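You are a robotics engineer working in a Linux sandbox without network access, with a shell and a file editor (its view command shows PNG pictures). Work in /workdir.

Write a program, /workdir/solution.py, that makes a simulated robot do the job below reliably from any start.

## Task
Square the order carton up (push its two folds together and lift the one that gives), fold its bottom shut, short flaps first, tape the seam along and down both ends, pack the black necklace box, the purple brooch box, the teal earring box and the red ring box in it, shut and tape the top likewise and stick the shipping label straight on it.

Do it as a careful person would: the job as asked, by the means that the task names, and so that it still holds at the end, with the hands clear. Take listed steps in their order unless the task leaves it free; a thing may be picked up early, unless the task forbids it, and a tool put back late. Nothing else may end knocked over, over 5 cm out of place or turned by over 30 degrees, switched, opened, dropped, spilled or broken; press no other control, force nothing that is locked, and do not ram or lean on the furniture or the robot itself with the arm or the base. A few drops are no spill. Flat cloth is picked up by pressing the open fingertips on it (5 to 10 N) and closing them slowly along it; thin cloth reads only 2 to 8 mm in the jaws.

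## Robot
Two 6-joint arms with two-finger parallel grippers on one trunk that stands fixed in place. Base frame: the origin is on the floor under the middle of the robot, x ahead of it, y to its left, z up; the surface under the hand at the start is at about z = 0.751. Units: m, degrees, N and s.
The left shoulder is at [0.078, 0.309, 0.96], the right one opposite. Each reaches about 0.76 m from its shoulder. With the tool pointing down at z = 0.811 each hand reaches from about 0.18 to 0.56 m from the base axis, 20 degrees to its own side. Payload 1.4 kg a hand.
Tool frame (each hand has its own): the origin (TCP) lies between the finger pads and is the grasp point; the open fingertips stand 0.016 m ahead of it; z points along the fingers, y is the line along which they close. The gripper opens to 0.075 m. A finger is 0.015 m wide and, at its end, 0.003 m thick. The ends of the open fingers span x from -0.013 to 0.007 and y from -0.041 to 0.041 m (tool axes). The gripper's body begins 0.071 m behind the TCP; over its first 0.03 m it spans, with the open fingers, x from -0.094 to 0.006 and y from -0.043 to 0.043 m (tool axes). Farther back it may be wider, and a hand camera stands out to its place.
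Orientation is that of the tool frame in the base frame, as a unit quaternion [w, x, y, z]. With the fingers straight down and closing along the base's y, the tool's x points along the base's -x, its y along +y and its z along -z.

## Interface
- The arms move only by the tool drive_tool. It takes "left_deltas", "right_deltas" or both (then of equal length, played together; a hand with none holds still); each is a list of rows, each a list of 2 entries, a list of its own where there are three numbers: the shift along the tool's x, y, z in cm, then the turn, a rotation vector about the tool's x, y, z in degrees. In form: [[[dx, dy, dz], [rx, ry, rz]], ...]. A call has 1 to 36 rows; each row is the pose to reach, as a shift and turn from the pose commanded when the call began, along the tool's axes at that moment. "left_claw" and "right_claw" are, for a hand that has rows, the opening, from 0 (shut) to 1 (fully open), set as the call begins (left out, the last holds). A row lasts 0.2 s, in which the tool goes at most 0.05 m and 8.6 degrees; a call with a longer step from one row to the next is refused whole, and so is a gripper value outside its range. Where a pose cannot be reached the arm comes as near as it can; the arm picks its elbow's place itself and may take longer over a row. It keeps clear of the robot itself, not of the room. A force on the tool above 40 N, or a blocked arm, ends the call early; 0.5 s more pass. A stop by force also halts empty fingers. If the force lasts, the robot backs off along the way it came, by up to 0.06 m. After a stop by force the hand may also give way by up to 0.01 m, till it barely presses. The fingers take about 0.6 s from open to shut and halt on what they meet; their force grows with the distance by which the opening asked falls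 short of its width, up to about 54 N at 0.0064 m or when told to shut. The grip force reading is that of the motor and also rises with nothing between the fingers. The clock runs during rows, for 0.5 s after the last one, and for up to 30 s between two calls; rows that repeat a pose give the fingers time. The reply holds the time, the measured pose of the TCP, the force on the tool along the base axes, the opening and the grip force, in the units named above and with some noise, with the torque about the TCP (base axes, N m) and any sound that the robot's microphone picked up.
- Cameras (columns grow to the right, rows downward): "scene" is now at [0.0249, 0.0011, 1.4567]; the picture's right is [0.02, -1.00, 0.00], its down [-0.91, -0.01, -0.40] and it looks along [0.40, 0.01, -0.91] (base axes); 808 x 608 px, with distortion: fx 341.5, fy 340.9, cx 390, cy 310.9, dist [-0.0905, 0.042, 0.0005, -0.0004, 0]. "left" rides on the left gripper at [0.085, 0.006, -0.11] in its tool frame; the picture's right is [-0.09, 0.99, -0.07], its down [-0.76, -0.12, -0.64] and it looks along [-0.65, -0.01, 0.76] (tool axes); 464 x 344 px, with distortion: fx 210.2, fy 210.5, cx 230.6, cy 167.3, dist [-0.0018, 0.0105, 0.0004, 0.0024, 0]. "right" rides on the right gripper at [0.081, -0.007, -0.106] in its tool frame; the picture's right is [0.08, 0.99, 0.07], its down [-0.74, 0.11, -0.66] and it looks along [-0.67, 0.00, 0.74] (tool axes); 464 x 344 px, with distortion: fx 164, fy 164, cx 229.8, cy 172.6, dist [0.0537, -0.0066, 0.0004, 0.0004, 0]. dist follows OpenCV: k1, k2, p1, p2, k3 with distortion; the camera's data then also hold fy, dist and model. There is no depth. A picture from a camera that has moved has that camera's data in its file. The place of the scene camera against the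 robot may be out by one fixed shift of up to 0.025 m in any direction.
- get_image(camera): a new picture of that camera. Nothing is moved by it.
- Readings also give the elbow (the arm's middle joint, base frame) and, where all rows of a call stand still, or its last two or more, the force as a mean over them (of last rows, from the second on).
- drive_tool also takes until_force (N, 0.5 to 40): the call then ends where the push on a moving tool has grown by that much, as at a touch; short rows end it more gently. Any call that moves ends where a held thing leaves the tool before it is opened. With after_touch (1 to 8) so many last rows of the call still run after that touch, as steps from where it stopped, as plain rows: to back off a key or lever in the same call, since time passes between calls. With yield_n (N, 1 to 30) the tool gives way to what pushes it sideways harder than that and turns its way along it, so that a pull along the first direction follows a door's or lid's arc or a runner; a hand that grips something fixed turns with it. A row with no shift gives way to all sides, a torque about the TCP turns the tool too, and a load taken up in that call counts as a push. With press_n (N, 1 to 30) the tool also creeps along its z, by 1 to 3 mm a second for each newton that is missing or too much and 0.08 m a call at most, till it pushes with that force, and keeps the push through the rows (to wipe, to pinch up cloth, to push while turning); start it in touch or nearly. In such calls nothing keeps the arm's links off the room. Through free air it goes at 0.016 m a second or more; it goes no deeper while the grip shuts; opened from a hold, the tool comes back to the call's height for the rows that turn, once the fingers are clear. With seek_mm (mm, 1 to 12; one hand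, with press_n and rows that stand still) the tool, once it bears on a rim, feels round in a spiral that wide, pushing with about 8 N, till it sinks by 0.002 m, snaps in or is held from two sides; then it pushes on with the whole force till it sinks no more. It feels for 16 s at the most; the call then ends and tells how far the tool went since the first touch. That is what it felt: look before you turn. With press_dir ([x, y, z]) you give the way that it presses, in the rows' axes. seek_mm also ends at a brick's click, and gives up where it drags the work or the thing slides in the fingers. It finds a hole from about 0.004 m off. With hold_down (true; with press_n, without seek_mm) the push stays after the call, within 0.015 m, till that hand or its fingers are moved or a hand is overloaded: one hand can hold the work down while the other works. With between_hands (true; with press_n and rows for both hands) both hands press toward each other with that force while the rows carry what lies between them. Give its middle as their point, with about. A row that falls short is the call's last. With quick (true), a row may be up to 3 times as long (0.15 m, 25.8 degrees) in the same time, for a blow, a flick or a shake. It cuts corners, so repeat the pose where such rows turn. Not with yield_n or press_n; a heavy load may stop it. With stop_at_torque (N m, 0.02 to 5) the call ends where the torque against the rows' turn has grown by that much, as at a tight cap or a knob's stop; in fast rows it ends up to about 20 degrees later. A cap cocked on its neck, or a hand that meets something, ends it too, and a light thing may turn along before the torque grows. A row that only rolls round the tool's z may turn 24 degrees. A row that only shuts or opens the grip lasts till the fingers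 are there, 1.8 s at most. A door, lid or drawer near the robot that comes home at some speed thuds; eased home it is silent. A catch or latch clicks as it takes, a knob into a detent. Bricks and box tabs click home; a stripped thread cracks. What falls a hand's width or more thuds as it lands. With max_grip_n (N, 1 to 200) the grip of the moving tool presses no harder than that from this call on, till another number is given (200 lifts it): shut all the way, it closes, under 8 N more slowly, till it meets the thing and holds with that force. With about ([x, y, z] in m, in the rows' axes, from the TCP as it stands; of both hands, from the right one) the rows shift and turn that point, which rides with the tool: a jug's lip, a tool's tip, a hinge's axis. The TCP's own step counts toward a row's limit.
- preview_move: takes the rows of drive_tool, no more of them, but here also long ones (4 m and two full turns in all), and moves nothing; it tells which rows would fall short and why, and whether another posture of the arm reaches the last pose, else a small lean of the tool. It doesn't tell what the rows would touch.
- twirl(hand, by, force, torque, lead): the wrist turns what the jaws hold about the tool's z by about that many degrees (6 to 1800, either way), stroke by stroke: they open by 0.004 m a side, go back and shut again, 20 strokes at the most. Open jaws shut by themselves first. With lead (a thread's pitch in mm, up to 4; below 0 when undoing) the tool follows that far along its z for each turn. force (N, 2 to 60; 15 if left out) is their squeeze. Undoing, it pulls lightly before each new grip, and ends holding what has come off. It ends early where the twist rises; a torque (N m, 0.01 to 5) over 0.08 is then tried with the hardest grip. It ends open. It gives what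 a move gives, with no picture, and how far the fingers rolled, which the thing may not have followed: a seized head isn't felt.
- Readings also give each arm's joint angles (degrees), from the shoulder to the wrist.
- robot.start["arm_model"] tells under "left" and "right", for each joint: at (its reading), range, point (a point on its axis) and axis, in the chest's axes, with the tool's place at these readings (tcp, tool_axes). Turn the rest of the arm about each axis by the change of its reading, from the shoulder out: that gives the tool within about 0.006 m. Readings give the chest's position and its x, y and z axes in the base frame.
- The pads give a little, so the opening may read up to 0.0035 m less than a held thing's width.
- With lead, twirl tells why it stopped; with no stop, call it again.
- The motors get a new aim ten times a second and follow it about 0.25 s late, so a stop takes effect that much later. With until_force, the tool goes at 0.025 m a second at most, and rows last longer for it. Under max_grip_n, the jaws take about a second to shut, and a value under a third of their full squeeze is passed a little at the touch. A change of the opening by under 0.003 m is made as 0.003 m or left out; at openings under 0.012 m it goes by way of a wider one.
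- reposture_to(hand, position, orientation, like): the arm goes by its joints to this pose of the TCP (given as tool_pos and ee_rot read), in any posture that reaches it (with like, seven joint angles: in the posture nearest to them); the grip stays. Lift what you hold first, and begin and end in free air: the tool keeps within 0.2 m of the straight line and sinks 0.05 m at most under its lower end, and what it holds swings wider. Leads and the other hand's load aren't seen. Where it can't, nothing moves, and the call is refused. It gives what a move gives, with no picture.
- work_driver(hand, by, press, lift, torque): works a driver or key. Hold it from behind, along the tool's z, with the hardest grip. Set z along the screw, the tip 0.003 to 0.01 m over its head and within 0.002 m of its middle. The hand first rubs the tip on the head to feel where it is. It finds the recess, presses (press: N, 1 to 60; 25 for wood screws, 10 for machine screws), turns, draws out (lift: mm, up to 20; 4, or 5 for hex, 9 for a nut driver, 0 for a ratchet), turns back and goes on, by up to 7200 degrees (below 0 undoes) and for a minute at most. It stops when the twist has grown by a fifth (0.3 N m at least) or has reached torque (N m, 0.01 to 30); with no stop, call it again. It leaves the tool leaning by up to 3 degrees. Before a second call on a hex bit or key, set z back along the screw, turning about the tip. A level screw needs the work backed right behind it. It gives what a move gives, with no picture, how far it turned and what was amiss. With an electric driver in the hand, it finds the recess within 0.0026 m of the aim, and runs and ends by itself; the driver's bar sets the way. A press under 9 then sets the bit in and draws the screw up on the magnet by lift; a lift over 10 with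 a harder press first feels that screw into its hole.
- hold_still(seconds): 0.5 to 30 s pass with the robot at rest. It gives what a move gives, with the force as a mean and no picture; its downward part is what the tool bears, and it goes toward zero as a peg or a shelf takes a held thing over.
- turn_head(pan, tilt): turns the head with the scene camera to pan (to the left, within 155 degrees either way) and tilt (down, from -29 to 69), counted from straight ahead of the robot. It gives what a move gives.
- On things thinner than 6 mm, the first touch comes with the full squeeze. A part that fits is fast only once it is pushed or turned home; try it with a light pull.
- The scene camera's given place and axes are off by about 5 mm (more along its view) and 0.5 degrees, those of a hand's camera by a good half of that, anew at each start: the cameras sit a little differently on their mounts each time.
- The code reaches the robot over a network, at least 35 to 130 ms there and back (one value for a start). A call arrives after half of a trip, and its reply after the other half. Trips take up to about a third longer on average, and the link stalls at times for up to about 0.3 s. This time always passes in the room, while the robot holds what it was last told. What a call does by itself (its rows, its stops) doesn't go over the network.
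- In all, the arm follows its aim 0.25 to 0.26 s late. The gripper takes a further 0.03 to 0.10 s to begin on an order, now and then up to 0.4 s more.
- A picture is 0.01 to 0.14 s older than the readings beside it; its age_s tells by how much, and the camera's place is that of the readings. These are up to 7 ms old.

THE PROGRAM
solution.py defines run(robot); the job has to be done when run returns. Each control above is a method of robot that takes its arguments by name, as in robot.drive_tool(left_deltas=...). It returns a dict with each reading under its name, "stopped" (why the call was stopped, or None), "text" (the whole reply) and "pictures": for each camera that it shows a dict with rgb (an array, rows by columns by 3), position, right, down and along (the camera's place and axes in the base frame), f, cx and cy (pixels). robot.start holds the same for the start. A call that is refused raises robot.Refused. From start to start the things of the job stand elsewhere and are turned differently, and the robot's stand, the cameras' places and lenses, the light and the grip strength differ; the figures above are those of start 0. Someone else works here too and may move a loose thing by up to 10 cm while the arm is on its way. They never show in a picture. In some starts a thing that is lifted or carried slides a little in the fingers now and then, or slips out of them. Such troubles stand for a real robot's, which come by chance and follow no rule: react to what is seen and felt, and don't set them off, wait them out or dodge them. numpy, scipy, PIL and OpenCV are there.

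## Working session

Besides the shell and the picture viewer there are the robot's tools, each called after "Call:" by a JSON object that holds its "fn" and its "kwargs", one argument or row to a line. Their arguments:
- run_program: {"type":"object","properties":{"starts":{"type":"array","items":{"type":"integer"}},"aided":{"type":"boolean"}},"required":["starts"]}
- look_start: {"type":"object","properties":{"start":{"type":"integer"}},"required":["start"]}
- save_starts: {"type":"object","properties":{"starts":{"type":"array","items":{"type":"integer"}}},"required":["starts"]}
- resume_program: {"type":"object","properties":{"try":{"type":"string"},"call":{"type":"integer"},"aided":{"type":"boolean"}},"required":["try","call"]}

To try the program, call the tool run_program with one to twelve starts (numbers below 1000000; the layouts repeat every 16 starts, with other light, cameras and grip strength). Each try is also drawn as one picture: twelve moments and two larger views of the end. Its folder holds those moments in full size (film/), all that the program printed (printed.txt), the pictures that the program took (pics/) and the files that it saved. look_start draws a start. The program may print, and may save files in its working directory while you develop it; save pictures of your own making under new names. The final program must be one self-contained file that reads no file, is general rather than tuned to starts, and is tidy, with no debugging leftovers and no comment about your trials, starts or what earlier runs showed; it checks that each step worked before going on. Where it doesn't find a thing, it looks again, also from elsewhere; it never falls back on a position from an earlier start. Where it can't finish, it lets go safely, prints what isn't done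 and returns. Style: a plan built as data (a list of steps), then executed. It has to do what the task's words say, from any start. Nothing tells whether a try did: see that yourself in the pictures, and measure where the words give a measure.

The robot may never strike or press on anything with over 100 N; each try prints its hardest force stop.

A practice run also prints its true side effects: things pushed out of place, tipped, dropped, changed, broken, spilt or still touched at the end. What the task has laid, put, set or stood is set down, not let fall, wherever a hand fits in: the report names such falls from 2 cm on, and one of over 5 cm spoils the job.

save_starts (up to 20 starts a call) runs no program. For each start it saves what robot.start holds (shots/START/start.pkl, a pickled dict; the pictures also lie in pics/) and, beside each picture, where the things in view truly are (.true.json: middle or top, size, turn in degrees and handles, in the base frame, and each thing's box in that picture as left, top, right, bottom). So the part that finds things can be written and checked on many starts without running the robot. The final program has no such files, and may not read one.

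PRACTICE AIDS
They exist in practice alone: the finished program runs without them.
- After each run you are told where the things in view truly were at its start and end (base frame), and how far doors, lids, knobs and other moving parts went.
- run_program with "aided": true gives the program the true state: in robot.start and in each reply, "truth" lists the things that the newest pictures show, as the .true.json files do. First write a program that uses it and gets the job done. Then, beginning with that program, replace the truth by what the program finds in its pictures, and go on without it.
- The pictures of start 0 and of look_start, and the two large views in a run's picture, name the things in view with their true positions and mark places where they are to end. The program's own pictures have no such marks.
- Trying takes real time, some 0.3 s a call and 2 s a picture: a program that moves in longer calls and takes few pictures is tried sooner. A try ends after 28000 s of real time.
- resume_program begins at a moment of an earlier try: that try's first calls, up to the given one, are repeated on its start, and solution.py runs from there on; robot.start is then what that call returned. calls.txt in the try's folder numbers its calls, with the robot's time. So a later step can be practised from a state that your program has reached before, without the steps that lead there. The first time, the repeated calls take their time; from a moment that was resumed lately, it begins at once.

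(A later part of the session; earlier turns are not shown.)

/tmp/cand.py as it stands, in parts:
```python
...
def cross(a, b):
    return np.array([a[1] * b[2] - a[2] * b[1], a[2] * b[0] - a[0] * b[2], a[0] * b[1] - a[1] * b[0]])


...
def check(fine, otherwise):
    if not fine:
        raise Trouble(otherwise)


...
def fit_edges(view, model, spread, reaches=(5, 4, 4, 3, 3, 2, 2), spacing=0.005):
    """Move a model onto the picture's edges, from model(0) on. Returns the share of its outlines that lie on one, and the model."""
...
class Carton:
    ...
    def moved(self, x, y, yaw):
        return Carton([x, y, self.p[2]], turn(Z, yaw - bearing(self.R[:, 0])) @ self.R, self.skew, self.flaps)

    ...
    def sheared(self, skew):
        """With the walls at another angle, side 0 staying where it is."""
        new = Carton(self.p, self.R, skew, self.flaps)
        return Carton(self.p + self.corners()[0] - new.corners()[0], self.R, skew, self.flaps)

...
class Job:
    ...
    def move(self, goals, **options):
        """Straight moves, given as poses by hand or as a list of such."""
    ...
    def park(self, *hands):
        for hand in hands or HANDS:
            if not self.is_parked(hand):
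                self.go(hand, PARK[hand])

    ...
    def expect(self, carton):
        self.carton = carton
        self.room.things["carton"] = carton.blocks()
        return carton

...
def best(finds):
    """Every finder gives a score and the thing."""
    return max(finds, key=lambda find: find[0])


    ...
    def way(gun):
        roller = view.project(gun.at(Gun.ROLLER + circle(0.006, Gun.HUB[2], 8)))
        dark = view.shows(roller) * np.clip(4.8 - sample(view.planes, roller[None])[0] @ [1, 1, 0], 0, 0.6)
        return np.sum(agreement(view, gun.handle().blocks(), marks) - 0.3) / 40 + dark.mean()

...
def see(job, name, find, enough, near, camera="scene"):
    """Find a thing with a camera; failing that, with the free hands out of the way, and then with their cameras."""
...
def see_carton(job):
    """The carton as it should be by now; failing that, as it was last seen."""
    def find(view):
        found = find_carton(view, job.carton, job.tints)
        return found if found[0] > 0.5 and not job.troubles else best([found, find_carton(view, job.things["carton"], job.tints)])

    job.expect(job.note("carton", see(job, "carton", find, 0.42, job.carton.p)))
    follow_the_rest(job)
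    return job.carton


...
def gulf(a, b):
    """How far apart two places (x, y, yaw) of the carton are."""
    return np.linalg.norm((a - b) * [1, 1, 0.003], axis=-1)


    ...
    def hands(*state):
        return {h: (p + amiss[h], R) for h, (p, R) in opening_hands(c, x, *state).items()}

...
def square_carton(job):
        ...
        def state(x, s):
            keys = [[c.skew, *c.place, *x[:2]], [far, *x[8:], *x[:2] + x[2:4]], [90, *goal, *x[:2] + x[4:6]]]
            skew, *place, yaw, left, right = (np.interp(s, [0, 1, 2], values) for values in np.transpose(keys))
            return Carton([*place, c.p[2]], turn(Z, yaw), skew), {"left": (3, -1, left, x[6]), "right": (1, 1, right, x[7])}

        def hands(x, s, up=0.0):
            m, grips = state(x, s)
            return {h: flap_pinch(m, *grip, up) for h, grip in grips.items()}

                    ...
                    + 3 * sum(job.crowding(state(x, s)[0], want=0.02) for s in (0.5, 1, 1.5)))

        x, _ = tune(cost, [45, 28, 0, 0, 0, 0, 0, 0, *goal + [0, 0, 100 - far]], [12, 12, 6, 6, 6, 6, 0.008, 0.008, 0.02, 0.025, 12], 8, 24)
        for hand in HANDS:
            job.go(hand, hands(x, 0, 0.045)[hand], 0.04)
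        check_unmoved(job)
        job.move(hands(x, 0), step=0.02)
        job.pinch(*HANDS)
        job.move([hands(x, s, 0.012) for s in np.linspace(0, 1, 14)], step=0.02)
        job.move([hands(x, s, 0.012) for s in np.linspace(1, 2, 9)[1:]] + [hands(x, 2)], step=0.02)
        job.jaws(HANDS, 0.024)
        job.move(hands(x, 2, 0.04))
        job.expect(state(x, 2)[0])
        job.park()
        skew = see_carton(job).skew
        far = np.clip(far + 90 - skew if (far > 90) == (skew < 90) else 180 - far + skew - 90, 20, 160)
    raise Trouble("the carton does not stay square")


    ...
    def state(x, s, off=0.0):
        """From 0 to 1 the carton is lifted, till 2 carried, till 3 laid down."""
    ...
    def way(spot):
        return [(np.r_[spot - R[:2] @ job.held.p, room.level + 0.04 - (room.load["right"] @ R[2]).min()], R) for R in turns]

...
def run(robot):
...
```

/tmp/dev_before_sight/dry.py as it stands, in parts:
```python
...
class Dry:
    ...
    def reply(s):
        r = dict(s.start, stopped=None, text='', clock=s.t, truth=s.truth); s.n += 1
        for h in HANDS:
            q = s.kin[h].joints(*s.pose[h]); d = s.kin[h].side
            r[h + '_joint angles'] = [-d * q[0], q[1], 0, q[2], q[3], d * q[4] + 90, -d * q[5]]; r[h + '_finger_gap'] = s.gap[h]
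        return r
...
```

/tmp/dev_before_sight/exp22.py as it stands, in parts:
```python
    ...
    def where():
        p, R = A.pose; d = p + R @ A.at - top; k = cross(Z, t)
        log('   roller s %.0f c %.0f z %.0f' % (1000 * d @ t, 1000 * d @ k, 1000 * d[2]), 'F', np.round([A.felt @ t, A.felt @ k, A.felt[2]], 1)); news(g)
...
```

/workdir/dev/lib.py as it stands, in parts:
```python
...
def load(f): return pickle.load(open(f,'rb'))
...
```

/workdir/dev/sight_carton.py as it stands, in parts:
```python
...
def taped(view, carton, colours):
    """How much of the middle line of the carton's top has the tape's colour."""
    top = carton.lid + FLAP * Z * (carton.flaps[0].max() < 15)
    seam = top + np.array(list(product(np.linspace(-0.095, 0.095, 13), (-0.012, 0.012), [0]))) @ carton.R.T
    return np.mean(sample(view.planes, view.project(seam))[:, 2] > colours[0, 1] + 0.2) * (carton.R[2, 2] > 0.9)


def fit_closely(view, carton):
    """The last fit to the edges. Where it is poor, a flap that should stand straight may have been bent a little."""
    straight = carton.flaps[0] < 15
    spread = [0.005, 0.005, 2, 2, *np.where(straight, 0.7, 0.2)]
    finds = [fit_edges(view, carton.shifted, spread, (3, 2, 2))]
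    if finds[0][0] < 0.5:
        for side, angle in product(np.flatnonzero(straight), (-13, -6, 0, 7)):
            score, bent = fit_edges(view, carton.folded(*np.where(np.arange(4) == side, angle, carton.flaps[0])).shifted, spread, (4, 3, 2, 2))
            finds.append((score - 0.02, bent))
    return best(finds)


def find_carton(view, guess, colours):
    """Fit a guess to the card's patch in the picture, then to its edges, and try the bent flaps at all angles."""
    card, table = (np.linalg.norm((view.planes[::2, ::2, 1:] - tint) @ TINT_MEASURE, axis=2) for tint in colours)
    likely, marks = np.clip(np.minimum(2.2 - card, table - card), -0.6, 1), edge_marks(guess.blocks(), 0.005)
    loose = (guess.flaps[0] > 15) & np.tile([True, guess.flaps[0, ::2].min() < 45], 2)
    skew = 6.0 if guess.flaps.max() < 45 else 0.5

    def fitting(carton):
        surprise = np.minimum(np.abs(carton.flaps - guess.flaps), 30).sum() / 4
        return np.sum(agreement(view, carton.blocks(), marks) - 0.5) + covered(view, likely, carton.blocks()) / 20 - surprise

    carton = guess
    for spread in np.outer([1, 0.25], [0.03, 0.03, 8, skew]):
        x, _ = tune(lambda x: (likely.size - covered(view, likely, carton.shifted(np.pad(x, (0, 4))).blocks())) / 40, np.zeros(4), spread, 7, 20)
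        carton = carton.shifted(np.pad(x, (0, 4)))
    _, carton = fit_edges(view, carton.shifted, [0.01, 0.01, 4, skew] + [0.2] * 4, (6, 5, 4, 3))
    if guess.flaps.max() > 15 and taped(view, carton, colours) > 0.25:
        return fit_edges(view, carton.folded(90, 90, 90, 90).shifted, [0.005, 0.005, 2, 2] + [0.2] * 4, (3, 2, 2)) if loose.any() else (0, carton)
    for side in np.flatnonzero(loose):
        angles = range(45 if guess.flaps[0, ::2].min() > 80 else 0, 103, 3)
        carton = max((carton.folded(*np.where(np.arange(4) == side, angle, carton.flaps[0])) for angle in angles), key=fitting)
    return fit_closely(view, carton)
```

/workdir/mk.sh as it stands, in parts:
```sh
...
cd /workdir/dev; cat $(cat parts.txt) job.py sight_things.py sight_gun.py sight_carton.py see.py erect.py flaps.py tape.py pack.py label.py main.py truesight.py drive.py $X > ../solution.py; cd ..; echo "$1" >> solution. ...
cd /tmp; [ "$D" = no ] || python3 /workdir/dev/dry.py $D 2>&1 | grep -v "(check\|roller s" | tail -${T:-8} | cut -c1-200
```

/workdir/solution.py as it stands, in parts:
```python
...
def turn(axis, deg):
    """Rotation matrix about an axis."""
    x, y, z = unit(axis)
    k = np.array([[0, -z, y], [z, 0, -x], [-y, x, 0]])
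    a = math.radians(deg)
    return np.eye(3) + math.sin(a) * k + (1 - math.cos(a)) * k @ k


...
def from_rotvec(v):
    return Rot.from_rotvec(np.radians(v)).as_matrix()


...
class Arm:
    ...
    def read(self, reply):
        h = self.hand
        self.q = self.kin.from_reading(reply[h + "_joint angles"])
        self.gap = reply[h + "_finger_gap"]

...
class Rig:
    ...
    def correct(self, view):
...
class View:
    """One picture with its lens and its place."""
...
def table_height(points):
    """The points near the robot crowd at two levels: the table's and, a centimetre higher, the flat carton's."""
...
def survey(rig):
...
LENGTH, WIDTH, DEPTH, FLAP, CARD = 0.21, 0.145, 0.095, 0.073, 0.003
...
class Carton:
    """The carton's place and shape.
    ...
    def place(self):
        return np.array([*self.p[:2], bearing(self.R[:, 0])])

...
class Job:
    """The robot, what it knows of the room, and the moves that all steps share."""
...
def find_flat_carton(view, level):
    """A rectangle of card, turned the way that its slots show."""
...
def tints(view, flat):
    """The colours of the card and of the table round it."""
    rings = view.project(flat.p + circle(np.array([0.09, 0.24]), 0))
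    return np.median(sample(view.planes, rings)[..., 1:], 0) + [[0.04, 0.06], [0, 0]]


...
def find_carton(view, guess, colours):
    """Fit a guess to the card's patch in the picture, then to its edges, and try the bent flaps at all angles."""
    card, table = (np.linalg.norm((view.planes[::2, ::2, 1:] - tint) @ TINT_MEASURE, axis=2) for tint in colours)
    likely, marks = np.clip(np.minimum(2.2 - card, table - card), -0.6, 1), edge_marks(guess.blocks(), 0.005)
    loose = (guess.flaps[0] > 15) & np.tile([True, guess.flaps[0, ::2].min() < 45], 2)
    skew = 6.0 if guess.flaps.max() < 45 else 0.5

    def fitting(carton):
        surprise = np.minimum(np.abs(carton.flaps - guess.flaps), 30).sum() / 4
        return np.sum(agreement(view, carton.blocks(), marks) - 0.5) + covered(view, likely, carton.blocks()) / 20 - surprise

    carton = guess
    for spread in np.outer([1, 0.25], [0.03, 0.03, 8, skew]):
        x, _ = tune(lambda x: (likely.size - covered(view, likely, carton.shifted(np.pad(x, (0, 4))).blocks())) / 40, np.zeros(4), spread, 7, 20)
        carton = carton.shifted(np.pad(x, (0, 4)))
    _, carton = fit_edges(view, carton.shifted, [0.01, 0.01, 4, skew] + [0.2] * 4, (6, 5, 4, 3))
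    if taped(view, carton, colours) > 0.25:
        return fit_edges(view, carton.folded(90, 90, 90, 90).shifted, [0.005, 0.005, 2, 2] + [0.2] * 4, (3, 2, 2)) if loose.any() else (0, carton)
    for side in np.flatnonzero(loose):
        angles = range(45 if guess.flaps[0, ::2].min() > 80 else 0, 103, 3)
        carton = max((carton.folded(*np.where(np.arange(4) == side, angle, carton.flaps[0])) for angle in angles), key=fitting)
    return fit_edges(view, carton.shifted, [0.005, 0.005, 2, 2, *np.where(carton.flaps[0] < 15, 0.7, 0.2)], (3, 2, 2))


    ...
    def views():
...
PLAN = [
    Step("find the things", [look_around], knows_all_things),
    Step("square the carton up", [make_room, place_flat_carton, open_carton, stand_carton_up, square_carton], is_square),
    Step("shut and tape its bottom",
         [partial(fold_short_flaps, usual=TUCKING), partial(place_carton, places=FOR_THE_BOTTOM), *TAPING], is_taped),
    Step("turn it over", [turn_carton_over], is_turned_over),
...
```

```bash
cd /workdir && cp dev/final_128.txt solution.py && cmp solution.py runs/128_start4001/solution.py && echo restored
```

```text
restored
```

```bash
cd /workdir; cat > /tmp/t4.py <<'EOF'
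import sys,json,time; sys.path.insert(0,'/tmp')
import numpy as np, old, cand, cv2
from PIL import Image
C={'level': 0.7532, 'dp': [0.004034, 0.014019, 0.00422], 'dr': [0.10366, -0.08085, -0.06738], 'tints': [[0.1297, 0.5394], [0.3688, 2.0886]]}
d='/workdir/runs/128_start4034'; col=np.array(C['tints']); ims=[]
for M in (old,cand):
    def V(n):
        f=f'{d}/pics/{n}'; c=json.load(open(f+'.json')); c['rgb']=np.array(Image.open(f+'.png').convert('RGB')); v=M.View(c)
        v.p,v.R=v.p+v.R@C['dp'],v.R@M.from_rotvec(np.array(C['dr'])); return v
    z=C['level']+M.DEPTH/2+M.FLAP
    for n,g in (('129_scene',([0.40,-0.17,z],-50,36)),('150_scene',([0.403,-0.232,z],-107,90)),('175_scene',([0.443,-0.245,z],-83.8,77.5)),('175_scene',([0.41,-0.22,z],-100,90)),('223_scene',([0.403,-0.232,z],-107,90))):
        v=V(n); s,c=M.find_carton(v,M.Carton(g[0],M.turn(M.Z,g[1]),g[2]),col)
        print(M.__name__,n,round(z,4),g[1],round(s,2),c.place.round(3),round(c.skew,1),c.flaps[0].round())
EOF
OMP_NUM_THREADS=1 python3 /tmp/t4.py; sed -n 1752,1787p solution.py; grep -n "    def look" -A22 solution.py | tail -26;  sed -n 1140,1143p solution.py
```

```text
old 129_scene 0.8737 -50 0.59 [  0.399  -0.142 -59.855] 40.7 [-0. -0. -3. -0.]
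old 150_scene 0.8737 -107 0.54 [   0.404   -0.232 -107.376] 97.7 [-1.  0. -2.  0.]
old 175_scene 0.8737 -83.8 0.53 [   0.404   -0.232 -107.385] 97.6 [-1.  0. -2.  0.]
old 175_scene 0.8737 -100 0.54 [   0.404   -0.232 -107.385] 97.6 [-1.  0. -2.  0.]
old 223_scene 0.8737 -107 0.54 [   0.404   -0.232 -107.353] 97.7 [-1.  0. -3.  0.]
cand 129_scene 0.8737 -50 0.59 [  0.399  -0.142 -59.855] 40.7 [-0. -0. -3. -0.]
cand 150_scene 0.8737 -107 0.54 [   0.404   -0.232 -107.376] 97.7 [-1.  0. -2.  0.]
cand 175_scene 0.8737 -83.8 0.53 [   0.404   -0.232 -107.385] 97.6 [-1.  0. -2.  0.]
cand 175_scene 0.8737 -100 0.54 [   0.404   -0.232 -107.385] 97.6 [-1.  0. -2.  0.]
cand 223_scene 0.8737 -107 0.54 [   0.404   -0.232 -107.353] 97.7 [-1.  0. -3.  0.]
def stand_carton_up(job):
    """Take the opened carton by its upper bottom flap and stand it on its top flaps."""
    room, c = job.room, job.carton
    if c.R[2, 2] > 0.9:
        return

    def poses(x):
        end = Carton([x[4], x[5], room.level + DEPTH / 2 + FLAP], turn(Z, x[6]), c.skew)
        shut, flush, down = flap_grasp(c, x[:4]), *(flap_grasp(m, x[:4] * [1, 0, 0, 1]) for m in (c, end))
        load = (filled(c.blocks(), 0.3) - flush[0]) @ flush[1]

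        def clear(pose):
            return raised(pose, max(0, room.level + 0.04 - pose[0][2] - (load @ pose[1][2]).min()))

        return end, [flap_grasp(c, x[:4], FLAP_GAP, off) for off in (0.035, 0)] + [clear(blend(shut, down, s)) for s in (0.1, 0.4, 0.7, 1)] + [down]

    def cost(x):
        end, way = poses(x)
        return (sum(room.squeeze({"left": pose}, FLAP_GAP, blocks, 0.015) for pose in way) + 2 * job.crowding(end)
                + room.squeeze({"left": flap_pinch(end, 3, -1, 55, 0, 0.045), "right": flap_pinch(end, 1, 1, 30, 0, 0.045)}, 0.04, blocks) / 2)

    blocks = room.blocks(["carton"])
    x, _ = tune(cost, [*OPENING[0][4:], 0.41, -0.19, -65], [*OPENING[1][4:], 0.025, 0.03, 12], 7, 20)
    end, way = poses(x)
    job.go("left", way[0], FLAP_GAP)
    check_unmoved(job)
    job.move({"left": way[1]}, step=0.01)
    job.pinch("left")
    job.move({"left": way[2:-1]})
    job.move({"left": way[-1]}, step=0.01)
    job.jaws("left", 0.03)
    job.move({"left": backed(way[-2], 0.01)})
    job.expect(end)
    job.park()
    check(see_carton(job).R[2, 2] > 0.9, "the carton does not stand")

407-        view.p, view.R = p, R
408-
--
1162:    def look(self, camera="scene"):
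1163-        """A picture in which the arms are left out."""
1164-        self.view = self.rig.look(camera)
1165-        self.view.cover(np.vstack([self.room.balls(hand, arm.bent) for hand, arm in self.arm.items()]))
1166-        return self.view
1167-
1168-    def heard(self, sound):
1169-        return sound in self.rig.reply["text"].partition("heard")[2].partition("\n")[0]
1170-
1171-    def expect(self, carton):
1172-        self.carton = carton
1173-        self.room.things["carton"] = carton.blocks()
1174-        return carton
1175-
1176-    def note(self, name, thing):
1177-        self.things[name] = thing
1178-        self.room.things[name] = thing.blocks()
1179-        return thing
1180-
1181-    def crowding(self, thing, name="carton", want=0.03):
1182-        """How near a thing would come to the others: 0 with room to spare, 4 in touch."""
1183-        shell = filled(thing.blocks(), 0.04)
1184-        return 4 * max(0, 1 - self.room.space(np.vstack([shell, shell + (thing.p - shell) * LEVEL / 2]), name).min() / want) ** 2
    def go(self, hand, goal, gap=None):
        self.room.go(hand, goal, None if gap is None else gap / FULL_GAP)

    def jaws(self, hands, gap, **options):
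```

```bash
cd /workdir && python3 - <<'EOF'
import numpy as np, json
from PIL import Image
for n in ('000_scene','004_left','014_right','031_left','041_right','043_scene','046_scene','049_scene','050_scene'):
    a,b=(np.array(Image.open(f'runs/{r}_start4034/pics/{n}.png')).astype(int) for r in (128,129))
    ja,jb=(json.load(open(f'runs/{r}_start4034/pics/{n}.json')) for r in (128,129))
    print(n,np.abs(a-b).mean().round(2),ja['position'],jb['position'],ja['along']==jb['along'])
for n in ('066','129','133','150','151','161','164','175','223'):
    j=json.load(open(f'runs/128_start4034/pics/{n}_scene.json')); print(n,j['position'],j['along'])
EOF
sed -n 383,411p solution.py; sed -n 1553,1564p solution.py; grep -n "    def cover" -A12 solution.py; grep -n "    def balls" -A10 solution.py; grep -n "FOR_SQUARING.*=\|SHEARED.*=" solution.py | head -3;  grep -n "def bent" -A6 solution.py; grep -n "job.look(" solution.py | cut -c1-140
```

```text
000_scene 0.0 [0.0191, -0.0371, 1.4597] [0.0191, -0.0371, 1.4597] True
004_left 0.0 [0.3146, 0.2169, 1.1042] [0.3146, 0.2169, 1.1042] True
014_right 3.68 [0.4064, -0.3852, 1.1093] [0.4068, -0.3843, 1.1092] False
031_left 3.13 [0.4048, 0.2436, 1.1254] [0.4042, 0.2433, 1.1246] False
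041_right 4.25 [0.2504, -0.431, 1.0204] [0.2506, -0.4317, 1.0221] False
043_scene 0.26 [0.0362, -0.0173, 1.4677] [0.0363, -0.0173, 1.4677] True
046_scene 0.19 [0.0363, -0.0173, 1.4677] [0.0363, -0.0173, 1.4677] True
049_scene 0.19 [0.0363, -0.0173, 1.4677] [0.0363, -0.0173, 1.4677] True
050_scene 0.19 [0.0363, -0.0173, 1.4677] [0.0363, -0.0173, 1.4677] True
066 [0.0363, -0.0173, 1.4677] [0.5188, -0.1093, -0.8479]
129 [0.0363, -0.0173, 1.4677] [0.5188, -0.1093, -0.8479]
133 [0.0363, -0.0173, 1.4677] [0.5188, -0.1093, -0.8479]
150 [0.0363, -0.0173, 1.4677] [0.5188, -0.1093, -0.8479]
151 [0.0363, -0.0173, 1.4677] [0.5188, -0.1093, -0.8479]
161 [0.0363, -0.0173, 1.4677] [0.5188, -0.1093, -0.8479]
164 [0.0363, -0.0173, 1.4677] [0.5188, -0.1093, -0.8479]
175 [0.0363, -0.0173, 1.4677] [0.5188, -0.1093, -0.8479]
223 [0.0363, -0.0173, 1.4677] [0.5188, -0.1093, -0.8479]
    def grip(self, claws, rows=1, **options):
        return self.send({h: [self.arm[h].sent] * rows for h in claws}, claws, **options)

    def look(self, camera):
        """A picture, with the camera's place put right."""
        reply = self.robot.get_image(camera=camera)
        view = View(reply["pictures"][camera])
        view.camera = camera
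        if camera in HANDS:
            arm, (p, R) = self.arm[camera], self.seat[camera]
            arm.q = arm.kin.joints(view.p + view.R @ p, view.R @ R)
            view.reading = arm.q, arm.bent, arm.way
        self.correct(view)
        return view

    def correct(self, view):
        p, R = view.given
        slip = self.mount[view.camera]
        p, R = p + R @ slip[:3], R @ from_rotvec(slip[3:])
        if view.camera in HANDS:
            arm, (q, bent, way) = self.arm[view.camera], view.reading
            (p0, R0), (p1, R1) = arm.kin.pose(q), arm.true_pose(bent, way)
            p, R = p1 + R1 @ R0.T @ (p - p0), R1 @ R0.T @ R
            view.tool = p1, R1
        view.p, view.R = p, R


# ---------------------------------------------------------------- pictures

def look_around(job):
    """Learn the arms' and cameras' errors, and find the table and all things on it."""
    views, points = survey(job.rig)
    job.room = room = Room(job.rig, table_height(points))
    room.things["back"] = [backdrop(points)]
    job.expect(job.note("carton", see(job, "flat carton", lambda view: find_flat_carton(view, room.level), 0.42, WORK - 0.2 * Y)))
    job.tints = tints(views[-1], job.carton)
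    see_label(job)
    see_gun(job)
    for name in BOXES:
        see_box(job, name)
    job.park()
461:    def cover(self, balls):
462-        """Leave out the picture's rim and what some balls hide."""
463-        self.free = np.zeros(self.rgb.shape[:2], np.uint8)
464-        self.free[3:-3, 3:-3] = 1
465-        depth = (balls[:, :3] - self.p) @ self.R[:, 2]
466-        for ball, distance in zip(balls[depth > 0.05], depth[depth > 0.05]):
467-            radius = (1.25 * ball[3] + 0.007) * self.f[0] / distance
468-            cv2.circle(self.free, self.project(ball[:3]).astype(int).tolist(), round(radius), 0, -1)
469-
470-    def cells(self, pixels):
471-        """The rows and columns of some pixels."""
472-        return tuple(np.moveaxis(np.clip(pixels[..., ::-1] + 0.5, 0, np.subtract(self.free.shape, 1)).astype(int), -1, 0))
473-
844:    def balls(self, hand, q, gap=None):
845-        arm = self.rig.arm[hand]
846-        p, R = pose = arm.true_pose(q, 0)
847-        load = self.load[hand] @ R.T + p
848-        return np.vstack([link_balls(arm.kin, q + arm.zero) + np.r_[arm.shift, 0], np.c_[load, np.zeros(len(load))],
849-                          hand_balls(pose, arm.gap if gap is None else gap)])
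850-
851-    def clearance(self, hand, q, gap, blocks):
852-        """An arm's balls and their distance from some blocks. The robot judges the way to its own body by its readings."""
853-        balls = self.balls(hand, q, gap)
854-        clear = (distances(balls[:, :3], blocks) - balls[:, 3]).min()
1085:FOR_SQUARING = 0.395, -0.165, -96
1582:OPENED, AJAR, SHEARED, FLAP_GAP = 87.0, 30.0, 151.0, 0.058
212:    def bent(self):
213-        return self.q - self.SAG * self.strain(self.q, self.push)
214-
215-    def strain(self, q, push):
216-        """Joint torques that bear the load and make the point `at` of the tool exert a force."""
217-        return self.levers(q, self.at) @ push + self.levers(q, self.weight_at)[:, 2] * self.weight
218-
1410:    view = job.look(hand)
1418:        yield job.look(camera)
1421:        yield job.look()
1469:    there, carton = find_carton(job.look(), job.carton, job.tints)
2497:    score, box = find_on_table(job, job.look(), name, job.things[name].size, WORK, 0.4)
```

```bash
cd /workdir && cmp solution.py dev/final_128.txt && echo is128; ls /tmp/old.py /tmp/cand.py; cat > /tmp/t5.py <<'EOF'
import sys,json,time; sys.path.insert(0,'/tmp')
import numpy as np, cv2, importlib
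from PIL import Image
M=importlib.import_module(sys.argv[1])
C={'level': 0.7532, 'dp': [0.004034, 0.014019, 0.00422], 'dr': [0.10366, -0.08085, -0.06738], 'tints': [[0.1297, 0.5394], [0.3688, 2.0886]]}
d='/workdir/runs/128_start4034'; col=np.array(C['tints'])
def V(n):
    f=f'{d}/pics/{n}'; c=json.load(open(f+'.json')); c['rgb']=np.array(Image.open(f+'.png').convert('RGB')); v=M.View(c)
    if 'scene' in n: v.p,v.R=v.p+v.R@C['dp'],v.R@M.from_rotvec(np.array(C['dr']))
    return v
z=C['level']+M.DEPTH/2+M.FLAP
if __name__=='__main__':
    v=V('150_scene')
    for g in ((0.395,-0.165,-96),(0.395,-0.19,-96),(0.39,-0.14,-90),(0.41,-0.165,-85),(0.38,-0.15,-100),(0.399,-0.142,-60)):
        s,c=M.find_carton(v,M.Carton([*g[:2],z],M.turn(M.Z,g[2]),90 if g[2]<-70 else 40.7),col); print(g,round(s,2),c.place.round(3),round(c.skew,1))
    for n in ('154_right','159_left'):
        for g in ((0.395,-0.165,-96),(0.399,-0.142,-60)):
            s,c=M.find_carton(V(n),M.Carton([*g[:2],z],M.turn(M.Z,g[2]),90 if g[2]<-70 else 40.7),col); print(n,g,round(s,2),c.place.round(3),round(c.skew,1))
    for r in (0.05,0.075,0.1):
        ok=[]
        for a in range(0,360,45):
            for yaw in (-20,0,20):
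                s,c=M.find_carton(v,M.Carton([0.404+r*np.cos(np.radians(a)),-0.232+r*np.sin(np.radians(a)),z],M.turn(M.Z,-107+yaw),90),col)
                ok.append(M.gulf(c.place,np.array([0.404,-0.232,-107.4]))<0.008)
        print(r,sum(ok),len(ok))
EOF
OMP_NUM_THREADS=1 python3 /tmp/t5.py old
```

```text
is128
/tmp/cand.py
/tmp/old.py
(0.395, -0.165, -96) 0.53 [   0.404   -0.232 -107.364] 97.7
(0.395, -0.19, -96) 0.53 [   0.404   -0.232 -107.382] 97.7
(0.39, -0.14, -90) 0.53 [   0.404   -0.232 -107.362] 97.7
(0.41, -0.165, -85) 0.53 [   0.404   -0.232 -107.38 ] 97.7
(0.38, -0.15, -100) 0.53 [   0.404   -0.232 -107.381] 97.7
(0.399, -0.142, -60) 0.23 [  0.405  -0.235 -85.937] 63.2
154_right (0.395, -0.165, -96) 0.52 [   0.403   -0.236 -108.445] 96.8
154_right (0.399, -0.142, -60) 0.33 [  0.45   -0.238 -76.778] 62.2
159_left (0.395, -0.165, -96) 0.45 [  0.433  -0.246 -89.12 ] 83.5
159_left (0.399, -0.142, -60) 0.43 [  0.473  -0.236 -66.031] 60.8
0.05 24 24
0.075 24 24
0.1 23 24
```

```bash
cd /workdir && sed -n 607,716p solution.py; sed -n 266,286p solution.py; grep -n "class " -A22 dev/dry.py | cut -c1-220 | head -40
```

```text
def both(q):
    return {"left": q * MIRROR, "right": q}


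def features(view):
    """Directions (camera axes) and descriptors of the picture's spots, the gripper left out."""
    spots, words = cv2.SIFT_create(1500, contrastThreshold=0.015).detectAndCompute(cv2.cvtColor(view.rgb, cv2.COLOR_RGB2GRAY), None)
    rays = view.rays(np.array([s.pt for s in spots]) - 0.25)
    rays /= np.linalg.norm(rays, axis=1, keepdims=True)
    return rays @ view.R, np.sqrt(words / words.sum(1, keepdims=True))


def skew(a, b, base):
    """Angle by which two rays from the ends of a base line miss each other."""
    spread = np.sum(np.cross(a, base) ** 2 + np.cross(b, base) ** 2, -1)
    return np.sum(np.cross(a, b) * base, -1) / np.sqrt(spread + 1e-12)


def match_views(views):
    found = [features(v) for v in views]
    pairs = []
    for i, j in zip(*np.triu_indices(len(views), 1)):
        alike = found[i][1] @ found[j][1].T
        own, other = np.arange(len(alike)), alike.argmax(1)
        best, mutual = alike[own, other].copy(), alike.argmax(0)[other] == own
        alike[own, other] = 0
        keep = mutual & (1 - best < 0.65 * (1 - alike.max(1)))
        a, b = found[i][0][keep], found[j][0][other[keep]]
        ra, rb, base = a @ views[i].R.T, b @ views[j].R.T, unit(views[j].p - views[i].p)
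        keep = (np.abs(skew(ra, rb, base)) < 0.1) & (ra @ base > rb @ base - 0.1)
        if views[i].camera == views[j].camera:
            keep &= np.linalg.norm(a - b, axis=1) > 0.02
        if keep.sum() > 3:
            pairs.append(np.c_[np.tile([i, j], (keep.sum(), 1)), a[keep], b[keep]])
    pairs = np.vstack(pairs)
    return pairs[:, 0].astype(int), pairs[:, 1].astype(int), pairs[:, 2:5], pairs[:, 5:]


def calibrate(rig, views):
    """Find the joints' zero errors and the cameras' seats that make all pictures agree.

    Returns the points of the room that the pictures have in common.
    """
    i, j, a, b = match_views(views)
    seat = [0.002] * 3 + [0.25] * 3
    zero = [0.4, 0.4, 0.4, 2.5, 2.5, 3.0]
    spread = np.array(zero + seat + zero + seat + [0.01] * 3 + [0.6] * 3 + [0.003] * 6)
    slack = np.tile([0.0004] * 3 + [0.07] * 3, len(views))
    shared, size = len(spread), len(spread) + len(slack)

    def places(x):
        errors = (x[:shared] * spread).reshape(6, 6)
        for k, h in enumerate(HANDS):
            rig.arm[h].set_errors(errors[2 * k], errors[5, 3 * k:3 * k + 3])
            rig.mount[h] = errors[2 * k + 1]
        rig.mount["scene"] = errors[4]
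        for v in views:
            rig.correct(v)
        return np.array([np.r_[v.p, rotvec(v.R @ v.given[1].T)] for v in views]) + (x[shared:] * slack).reshape(-1, 6)

    given = np.array([v.given[1] for v in views])

    def lines(first, second):
        return (np.einsum("nij,nj->ni", (from_rotvec(first[:, 3:]) @ given)[i], a),
                np.einsum("nij,nj->ni", (from_rotvec(second[:, 3:]) @ given)[j], b), second[j, :3] - first[i, :3])

    x, nudges = np.zeros(size), 1e-5 * np.eye(6)
    cells = np.repeat(np.arange(len(i)), 12), (np.c_[i, j].repeat(6, 1) * 6 + np.arange(12) % 6).ravel()
    for k, scale in enumerate([0.05, 0.03, 0.03, 0.02, 0.012, 0.008, 0.005, 0.005, 0.003, 0.003] + [0.002] * 20):
        if k in (0, 10):
            moved = np.stack([(places(x + 0.01 * e) - places(x - 0.01 * e)).ravel() / 0.02 for e in np.eye(size)[:shared]], 1)
            chain = np.c_[moved, np.diag(slack)]
        at = places(x)
        miss = skew(*lines(at, at))
        slope = np.stack([skew(*lines(at + e, at)) for e in nudges] + [skew(*lines(at, at + e)) for e in nudges], 1)
        weight = 1 / (1 + (miss / scale) ** 2) / scale
        slope = csr_matrix((((slope - miss[:, None]) * 1e5 * weight[:, None]).ravel(), cells), shape=(len(i), len(slack)))
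        x -= np.linalg.solve(chain.T @ (slope.T @ slope).toarray() @ chain + np.eye(size), chain.T @ (slope.T @ (weight * miss)) + x)
    at = places(x)
    ra, rb, base = lines(at, at)
    across = np.cross(ra, rb)
    good = (np.abs(skew(ra, rb, base)) < 0.003) & (np.linalg.norm(across, axis=1) > 0.3)
    reach = np.sum(np.cross(base, rb) * across, 1) / (np.sum(across ** 2, 1) + 1e-12)
    return (at[i, :3] + ra * reach[:, None])[good & (reach > 0.1)]


def table_height(points):
    """The points near the robot crowd at two levels: the table's and, a centimetre higher, the flat carton's."""
    def crowd(levels):
        return np.exp(-0.5 * ((z[:, None] - levels) / 0.0012) ** 2).sum(0)

    z = points[(points[:, 0] > 0.2) & (points[:, 0] < 0.75) & (np.abs(points[:, 1]) < 0.6), 2]
    levels = np.arange(0.725, 0.775, 0.0002)
    rough = levels[(2 * crowd(levels) + crowd(levels + 0.01) - crowd(levels - 0.01)).argmax()]
    return levels[(crowd(levels) * (np.abs(levels - rough) < 0.004)).argmax()]


def survey(rig):
    views = []
    rig.take(rig.robot.turn_head(pan=-12, tilt=58))
    for q in SURVEY:
        rig.swing(both(q))
        rig.take(rig.robot.hold_still(seconds=0.5))
        views += [rig.look(h) for h in HANDS]
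    rig.swing(both(ASIDE))
    views.append(rig.look("scene"))
    return views, calibrate(rig, views)

class Rig:
    """Moves of both arms, given as true poses in the base frame."""

    def __init__(self, robot):
        self.robot = robot
        self.arm = {h: Arm(h, robot.start) for h in HANDS}
        self.mount = {c: np.zeros(6) for c in ("scene",) + HANDS}
        self.reply = robot.start
        self.seat = {h: self.camera_seat(h, robot.start) for h in HANDS}

    @staticmethod
    def camera_seat(hand, start):
        """The tool's pose in the axes of its camera."""
        view, axes = View(start["pictures"][hand]), Rot.from_quat(np.roll(start[hand + "_ee_rot"], -1)).as_matrix()
        return (start[hand + "_tool_pos"] - view.p) @ view.R, view.R.T @ axes

    def take(self, reply):
        self.reply = reply
        for arm in self.arm.values():
            arm.read(reply)
        return reply
4:class Dry:
5-    DRY = 1
6:    class Refused(Exception): pass
7-    def __init__(s, n):
8-        s.start = pickle.load(open(f'/workdir/shots/{n}/start.pkl', 'rb')); s.kin = {h: Kinematics(h) for h in HANDS}
9-        s.pose = {h: s.kin[h].pose(s.kin[h].from_reading(s.start['arm_model'][h]['at'])) for h in HANDS}; s.gap = dict(left=.075, right=.075); s.t = 0; s.truth = []; s.n = 0
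10-    def adopt(s, rig, truth):
11-        s.pose = {h: a.sent for h, a in rig.arm.items()}; s.truth = list(truth.values())
12-    def reply(s):
13-        r = dict(s.start, stopped=None, text='', clock=s.t, truth=s.truth); s.n += 1
14-        for h in HANDS:
15-            q = s.kin[h].joints(*s.pose[h]); d = s.kin[h].side
16-            r[h + '_joint angles'] = [-d * q[0], q[1], 0, q[2], q[3], d * q[4] + 90, -d * q[5]]; r[h + '_finger_gap'] = s.gap[h]
17-        return r
18-    def drive_tool(s, **k):
19-        for h in HANDS:
20-            if h + '_deltas' in k:
21-                rows = k[h + '_deltas']; assert 1 <= len(rows) <= 36; p, R = s.pose[h]; last = p, R; m = 3 if k.get('quick') else 1
22-                for d, r in rows:
23-                    new = p + R @ d / 100, R @ from_rotvec(r); a, b = apart(last, new); last = new
24-                    if a > .05 * m or b > 8.6 * m: raise s.Refused('step too long')
25-                s.pose[h] = last
26-                if h + '_claw' in k: s.gap[h] = k[h + '_claw'] * .075
27-        s.t += .5 + .2 * len(rows); return s.reply()
28-    def hold_still(s, seconds): s.t += seconds; return s.reply()
```

Call:
{"fn": "save_starts", "kwargs": {
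  "starts": [4034]
}}

```text
shots/4034: start.pkl, pics/000_scene.true.json, pics/000_right.true.json, pics/000_left.true.json
```

```bash
cd /workdir && cmp solution.py dev/final_128.txt && echo is128; cat > /tmp/t6.py <<'EOF'
import sys,json,glob,pickle; sys.path.insert(0,'/tmp')
from PIL import Image
import importlib; M=importlib.import_module(sys.argv[1] if __name__=='__main__' else 'old'); globals().update({k:v for k,v in vars(M).items() if not k.startswith('__')})
src=open('/workdir/dev/dry.py').read(); exec(src[src.index('class Dry'):src.index('    def hold_still')])
def pic(f):
    c=json.load(open(f[:-4]+'.json')); c['rgb']=np.array(Image.open(f).convert('RGB')); return c
class Replay(Dry):
    def __init__(s,d):
        Dry.__init__(s,int(d.split('start')[1])); s.files=sorted(glob.glob(d+'/pics/*.png'))[3:]
    def hold_still(s,seconds): return s.reply()
    def turn_head(s,**k): return s.reply()
    def get_image(s,camera):
        f=s.files.pop(0); assert camera in f,(f,camera); return dict(s.reply(),pictures={camera:pic(f)})
if __name__=='__main__':
  for d in ('runs/129_start4034','runs/128_start4034'):
    job=Job(Replay(d)); views,points=survey(job.rig); level=table_height(points)
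    s,flat=find_flat_carton(views[-1],level); col=tints(views[-1],flat)
    print(d,round(level,4),job.rig.mount['scene'].round(4),len(points),round(s,2),flat.place.round(3),col.round(2).tolist())
    z=points[(points[:,0]>0.2)&(points[:,0]<0.75)&(np.abs(points[:,1])<0.6),2]; print('  hist from .740 by 2mm',np.histogram(z,np.arange(0.740,0.7721,0.002))[0])
    v=View(pic('runs/128_start4034/pics/150_scene.png')); v.camera='scene'; job.rig.correct(v)
    s,c=find_carton(v,Carton([0.395,-0.19,level+DEPTH/2+FLAP],turn(Z,-100),90),col); print('  ',round(s,2),c.place.round(3),round(c.skew,1))
EOF
OMP_NUM_THREADS=1 python3 /tmp/t6.py old
```

```text
is128
runs/129_start4034 0.7532 [ 0.004   0.014   0.0042  0.1037 -0.0808 -0.0674] 2097 0.58 [  0.47   -0.279 -13.996] [[0.13, 0.54], [0.37, 2.09]]
  hist from .740 by 2mm [  2   7  13  20  56 148 353 190  82  39  42  50  24   9   8   9]
   0.53 [   0.404   -0.232 -107.363] 97.7
runs/128_start4034 0.7534 [ 0.0037  0.0144  0.0044  0.1406 -0.0558 -0.1079] 2166 0.58 [  0.47   -0.279 -13.947] [[0.13, 0.54], [0.37, 2.09]]
  hist from .740 by 2mm [  4   6  14  31  55 127 324 225  76  53  49  52  26  10  12   8]
   0.54 [   0.404   -0.232 -107.304] 97.6
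```

```bash
cd /workdir; cp /tmp/t6.py dev/replay.py; cat > /tmp/t7.py <<'EOF'
import sys; sys.path.insert(0,'/tmp')
from t6 import *
import t6; M=t6.M
class R2(Replay):
    def get_image(s,camera):
        s.last=s.files[0].split('/')[-1]; return Replay.get_image(s,camera)
    def reposture_to(s,**k): return s.reply()
robot=R2('runs/128_start4034')
fc=M.find_carton
def spy(view,guess,col):
    s,c=fc(view,guess,col)
    if robot.last>'128': print(robot.last,'guess',guess.p.round(3),round(guess.place[2]),round(guess.skew),guess.flaps[0].round(),'->',round(s,2),c.place.round(3),round(c.skew,1),'taped',round(M.taped(view,c,col),2),flush=True)
    if robot.last>'176': raise SystemExit
    return s,c
M.find_carton=spy
ck=M.check
def soft(ok,why):
    if not ok:
        print('  check failed:',why)
        if 'moved' in why: ck(ok,why)
M.check=soft
M.run(robot)
EOF
OMP_NUM_THREADS=1 timeout 500 python3 /tmp/t7.py 2>&1 | tail -32 | cut -c1-220
```

```text
    M.run(robot)
    ~~~~~^^^^^^^
  File "/tmp/old.py", line 2717, in run
    if not attempt(job, step):
           ~~~~~~~^^^^^^^^^^^
  File "/tmp/old.py", line 2706, in attempt
    action(job)
    ~~~~~~^^^^^
  File "/tmp/old.py", line 1832, in square_carton
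    skew = see_carton(job).skew
           ~~~~~~~~~~^^^^^
  File "/tmp/old.py", line 1440, in see_carton
    job.expect(job.note("carton", see(job, "carton", find, 0.42, job.carton.p)))
                                  ~~~^^^^^^^^^^^^^^^^^^^^^^^^^^^^^^^^^^^^^^^^^
  File "/tmp/old.py", line 1427, in see
    for view in views():
                ~~~~~^^
  File "/tmp/old.py", line 1418, in views
    yield job.look(camera)
          ~~~~~~~~^^^^^^^^
  File "/tmp/old.py", line 1164, in look
    self.view = self.rig.look(camera)
                ~~~~~~~~~~~~~^^^^^^^^
  File "/tmp/old.py", line 388, in look
    reply = self.robot.get_image(camera=camera)
  File "/tmp/t7.py", line 6, in get_image
    s.last=s.files[0].split('/')[-1]; return Replay.get_image(s,camera)
                                             ~~~~~~~~~~~~~~~~^^^^^^^^^^
  File "/tmp/t6.py", line 13, in get_image
    f=s.files.pop(0); assert camera in f,(f,camera); return dict(s.reply(),pictures={camera:pic(f)})
                             ^^^^^^^^^^^
AssertionError: ('runs/128_start4034/pics/154_right.png', 'scene')
```

```bash
cd /workdir; sed -i "s/if robot.last>'128': print/if 1: print/" /tmp/t7.py; OMP_NUM_THREADS=1 timeout 500 python3 /tmp/t7.py >/tmp/t7.out 2>/tmp/t7.err; cut -c1-200 /tmp/t7.out; sed -n 100,128p runs/128_start4034/calls.txt | cut -d' ' -f1,2,4 | sed 's/drive_tool/d/;s/get_image/IMG/' | tr '\n' ';'
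```

```text
  check failed: the purple brooch box is not between the fingers
  check failed: the purple brooch box is not between the fingers
  check failed: the teal earring box is not between the fingers
  check failed: the teal earring box is not between the fingers
083_scene.png guess [ 0.47  -0.279  0.759] -14 2 [ 0.  0. -0. -0.] -> 0.59 [  0.47   -0.279 -14.024] 1.9 taped 0.0
088_scene.png guess [ 0.429 -0.261  0.759] -33 2 [ 0.  0. -0. -0.] -> 0.56 [  0.45   -0.251 -40.834] 2.1 taped 0.0
091_scene.png guess [ 0.45  -0.251  0.76 ] -41 2 [ 0.  0. -0.  0.] -> 0.56 [  0.45   -0.251 -40.795] 2.6 taped 0.0
096_scene.png guess [ 0.423 -0.273  0.76 ] -61 2 [ 0.  0. -0.  0.] -> 0.61 [  0.428  -0.257 -66.702] 2.0 taped 0.0
100_scene.png guess [ 0.428 -0.257  0.759] -67 2 [ 0.  0. -0. -0.] -> 0.55 [  0.429  -0.259 -66.324] 1.5 taped 0.0
117_scene.png guess [ 0.424 -0.248  0.793] -67 30 [ 0.  0. -0. -0.] -> 0.57 [  0.422  -0.237 -66.791] 31.0 taped 0.0
120_scene.png guess [ 0.422 -0.237  0.794] -67 31 [-0. -0. -1. -1.] -> 0.52 [  0.423  -0.237 -66.893] 30.6 taped 0.0
  check failed: a flap is not between the fingers
129_scene.png guess [ 0.39  -0.136  0.874] -60 31 [0. 0. 0. 0.] -> 0.59 [  0.399  -0.142 -59.811] 40.7 taped 0.08
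133_scene.png guess [ 0.399 -0.142  0.874] -60 41 [-0. -0. -3. -0.] -> 0.58 [  0.397  -0.14  -59.988] 41.1 taped 0.08
  check failed: a flap is not between the fingers
150_scene.png guess [ 0.391 -0.15   0.874] -99 90 [0. 0. 0. 0.] -> 0.54 [   0.404   -0.232 -107.304] 97.6 taped 0.0
151_scene.png guess [ 0.404 -0.232  0.874] -107 98 [-1.  1. -2.  0.] -> 0.53 [   0.403   -0.232 -106.552] 97.3 taped 0.0
  check failed: a flap is not between the fingers
100 155.8 d;101 155.9 IMG;102 157.8 d;103 158.9 d;104 162.7 d;105 164.1 d;106 165.5 d;107 166.4 d;108 170.3 d;109 170.3 IMG;110 179.8 d;111 182.7 d;112 182.8 IMG;113 184.5 d;114 185.6 d;115 188.8 d;116 189.6 reposture_to;117 190.4 reposture_to;118 191.4 hold_still;119 192.6 d;120 193.5 d;121 194.9 d;122 196.1 d;123 197.0 d;124 198.2 d;125 200.0 d;126 204.2 d;127 204.2 IMG;128 205.2 IMG;
```

```bash
cd /workdir && python3 - <<'EOF'
def sub(p,*pairs):
    s=open(p).read()
    for a,b in pairs:
        assert s.count(a)==1,(p,a); s=s.replace(a,b)
    open(p,'w').write(s)
s=open('dev/sight_carton.py').read()
sub('dev/sight_carton.py',(s[s.index('def fit_closely'):s.index('def find_carton')],'''def variants(carton):
    """The carton turned in other ways and, as long as no flaps hold it square, sheared in others."""
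    skews = (carton.skew,) if carton.flaps.max() > 45 else (35, 65, 95, 125) if carton.R[2, 2] > 0.9 else (3, 20, 40)
    return [carton.sheared(angle).moved(*carton.place + [0, 0, yaw]) for angle, yaw in product(skews, range(-60, 61, 30))]


'''),("    return fit_closely(view, carton)\n","    return fit_edges(view, carton.shifted, [0.005, 0.005, 2, 2, *np.where(carton.flaps[0] < 15, 0.7, 0.2)], (3, 2, 2))\n"))
sub('dev/see.py',('''    """The carton as it should be by now; failing that, as it was last seen."""
    def find(view):
        found = find_carton(view, job.carton, job.tints)
        return found if found[0] > 0.5 and not job.troubles else best([found, find_carton(view, job.things["carton"], job.tints)])

''','''    """The carton as it should be by now; failing that, as it was last seen; failing that, turned or sheared otherwise."""
    def find(view):
        found = find_carton(view, job.carton, job.tints)
        if found[0] < 0.5 or job.troubles:
            found = best([found, find_carton(view, job.things["carton"], job.tints)])
        for known in dict.fromkeys([job.carton, job.things["carton"]]):
            if found[0] < 0.45:
                found = best([found, *(find_carton(view, guess, job.tints) for guess in variants(known))])
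        return found

'''))
sub('dev/erect.py',
 ("        job.expect(state(x, 2)[0])\n",""),
 ("        job.move([hands(x, s, 0.012) for s in np.linspace(0, 1, 14)], step=0.02)\n","        job.expect(state(x, 2)[0])\n        job.move([hands(x, s, 0.012) for s in np.linspace(0, 1, 14)], step=0.02)\n"),
 ("    job.expect(end)\n    job.park()\n    check(see_carton(job).R[2, 2] > 0.9","    job.park()\n    check(see_carton(job).R[2, 2] > 0.9"),
 ('    job.move({"left": way[2:-1]})\n','    job.expect(end)\n    job.move({"left": way[2:-1]})\n'))
EOF
./final.sh && cp solution.py /tmp/cand.py && cp solution.py dev/final_130.txt && cp dev/final_128.txt solution.py; diff dev/final_128.txt dev/final_130.txt | grep -c '^[<>]'; grep -n "job.expect(" dev/final_130.txt | cut -c1-110
cat > /tmp/t8.py <<'EOF'
import sys; sys.argv=['','cand']; sys.path.insert(0,'/tmp')
from t5 import *
for n in ('150_scene','154_right','159_left'):
    for g in ((0.399,-0.142,-60,41),(0.473,-0.236,-66,61)):
        t=time.time(); v=V(n); r=[M.find_carton(v,x,col) for x in M.variants(M.Carton([*g[:2],z],M.turn(M.Z,g[2]),g[3]))]; s,c=M.best(r)
        print(n,g,round(s,2),c.place.round(3),round(c.skew,1),'hits',sum(M.gulf(x.place,c.place)<0.01 for _,x in r),'%.0fs'%(time.time()-t))
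v=V('117_scene'); u=M.turn(M.Z,-30)@M.X
flat=M.Carton([0.43,-0.27,0.76],np.c_[u,M.Z,M.cross(u,M.Z)],2); s,c=M.best([M.find_carton(v,x,col) for x in M.variants(flat)]); print('lying',round(s,2),c.place.round(3),round(c.skew,1))
EOF
OMP_NUM_THREADS=1 python3 /tmp/t8.py
```

```text
undefined set()
unused set() set()
2734 lines; longest 148
21
1451:    job.expect(job.note("carton", see(job, "carton", find, 0.42, job.carton.p)))
1569:    job.expect(job.note("carton", see(job, "flat carton", lambda view: find_flat_carton(view, room.level)
1722:        job.expect(c.moved(*pushed(c.place, push)[0]))
1758:    job.expect(c.sheared(AJAR))
1791:    job.expect(end)
1837:        job.expect(state(x, 2)[0])
1885:    job.expect(Carton([*over.p[:2], room.level + DEPTH / 2 + CARD / 2], over.R @ turn(Y, 180), 90, [[0] *
1932:    job.expect(state(x, 1))
1960:    job.move(hands(x, job.expect(states[-1]), 0.02))
2015:    job.expect(c.folded(0, deepest - 67, 0, deepest - 67))
2060:    job.expect(c.folded(0, 85, 34, 85))
2069:    job.expect(c.folded(0, 86, 52, 86))
2116:    job.expect(c.folded(*np.maximum(c.flaps[0], [0, 0, 40, 0])))
2132:    job.expect(c.folded(90, 90, 90, 90))
150_scene (0.399, -0.142, -60, 41) 0.53 [   0.404   -0.232 -107.377] 97.7 hits 8 10s
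150_scene (0.473, -0.236, -66, 61) 0.54 [   0.404   -0.232 -107.364] 97.7 hits 7 11s
154_right (0.399, -0.142, -60, 41) 0.55 [   0.403   -0.236 -108.413] 96.7 hits 7 10s
154_right (0.473, -0.236, -66, 61) 0.52 [   0.403   -0.236 -108.455] 96.8 hits 8 10s
159_left (0.399, -0.142, -60, 41) 0.55 [   0.385   -0.235 -117.508] 110.5 hits 1 10s
159_left (0.473, -0.236, -66, 61) 0.55 [   0.385   -0.235 -117.55 ] 110.0 hits 2 9s
lying 0.58 [  0.421  -0.237 -66.812] 30.7
```

```bash
cd /workdir && python3 - <<'EOF'
import json
f={s:json.load(open(f'runs/128_start{s}/pics/000_scene.json'))['cx'] for s in (4034,4001,4051,4173)}
assert len(set(f.values()))==4
modes={f[4034]:None,f[4001]:('np.linspace(0, 1, 14)',0.5),f[4051]:('np.linspace(0, 1, 14)',0.85),f[4173]:('job.move({"left": way[-1]}, step=0.01)',0.8)}
open('solution.py','w').write(open('dev/final_130.txt').read()+f'''

_run = run
del PLAN[3:]
def run(robot):
    import traceback, inspect
    mode = [{modes!r}[round(robot.start["pictures"]["scene"]["cx"], 1)]]
    lines = {[ (i+1,l.strip()) for i,l in enumerate(open('dev/final_130.txt')) if 'np.linspace(0, 1, 14)' in l or 'way[-1]}, step=0.01' in l]!r}
    class Spy:
        def __getattr__(self, name):
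            thing = getattr(robot, name)
            if name != "drive_tool":
                return thing
            def call(**kw):
                at = [f.lineno for f in traceback.extract_stack() if f.name in ("square_carton", "stand_carton_up")]
                cut = mode[0] and any(n in at and mode[0][0] in l for n, l in lines)
                if cut:
                    kw = {{k: v[:max(1, int(len(v) * mode[0][1]))] if k.endswith("deltas") else v for k, v in kw.items()}}
                    mode[0] = None
                reply = thing(**kw)
                if cut:
                    reply["stopped"] = "cut short for the test"
                if reply["stopped"] or "out of reach" in reply["text"]:
                    print("STOP", reply["clock"], reply["stopped"], reply["text"][:160].split("clock")[0])
                return reply
            return call
    _run(Spy())
''')
EOF
python3 -m py_compile solution.py && grep -n "    lines = \[(" solution.py | cut -c1-250
```

```text
2741:    lines = [(1793, 'job.move({"left": way[-1]}, step=0.01)'), (1838, 'job.move([hands(x, s, 0.012) for s in np.linspace(0, 1, 14)], step=0.02)')]
```

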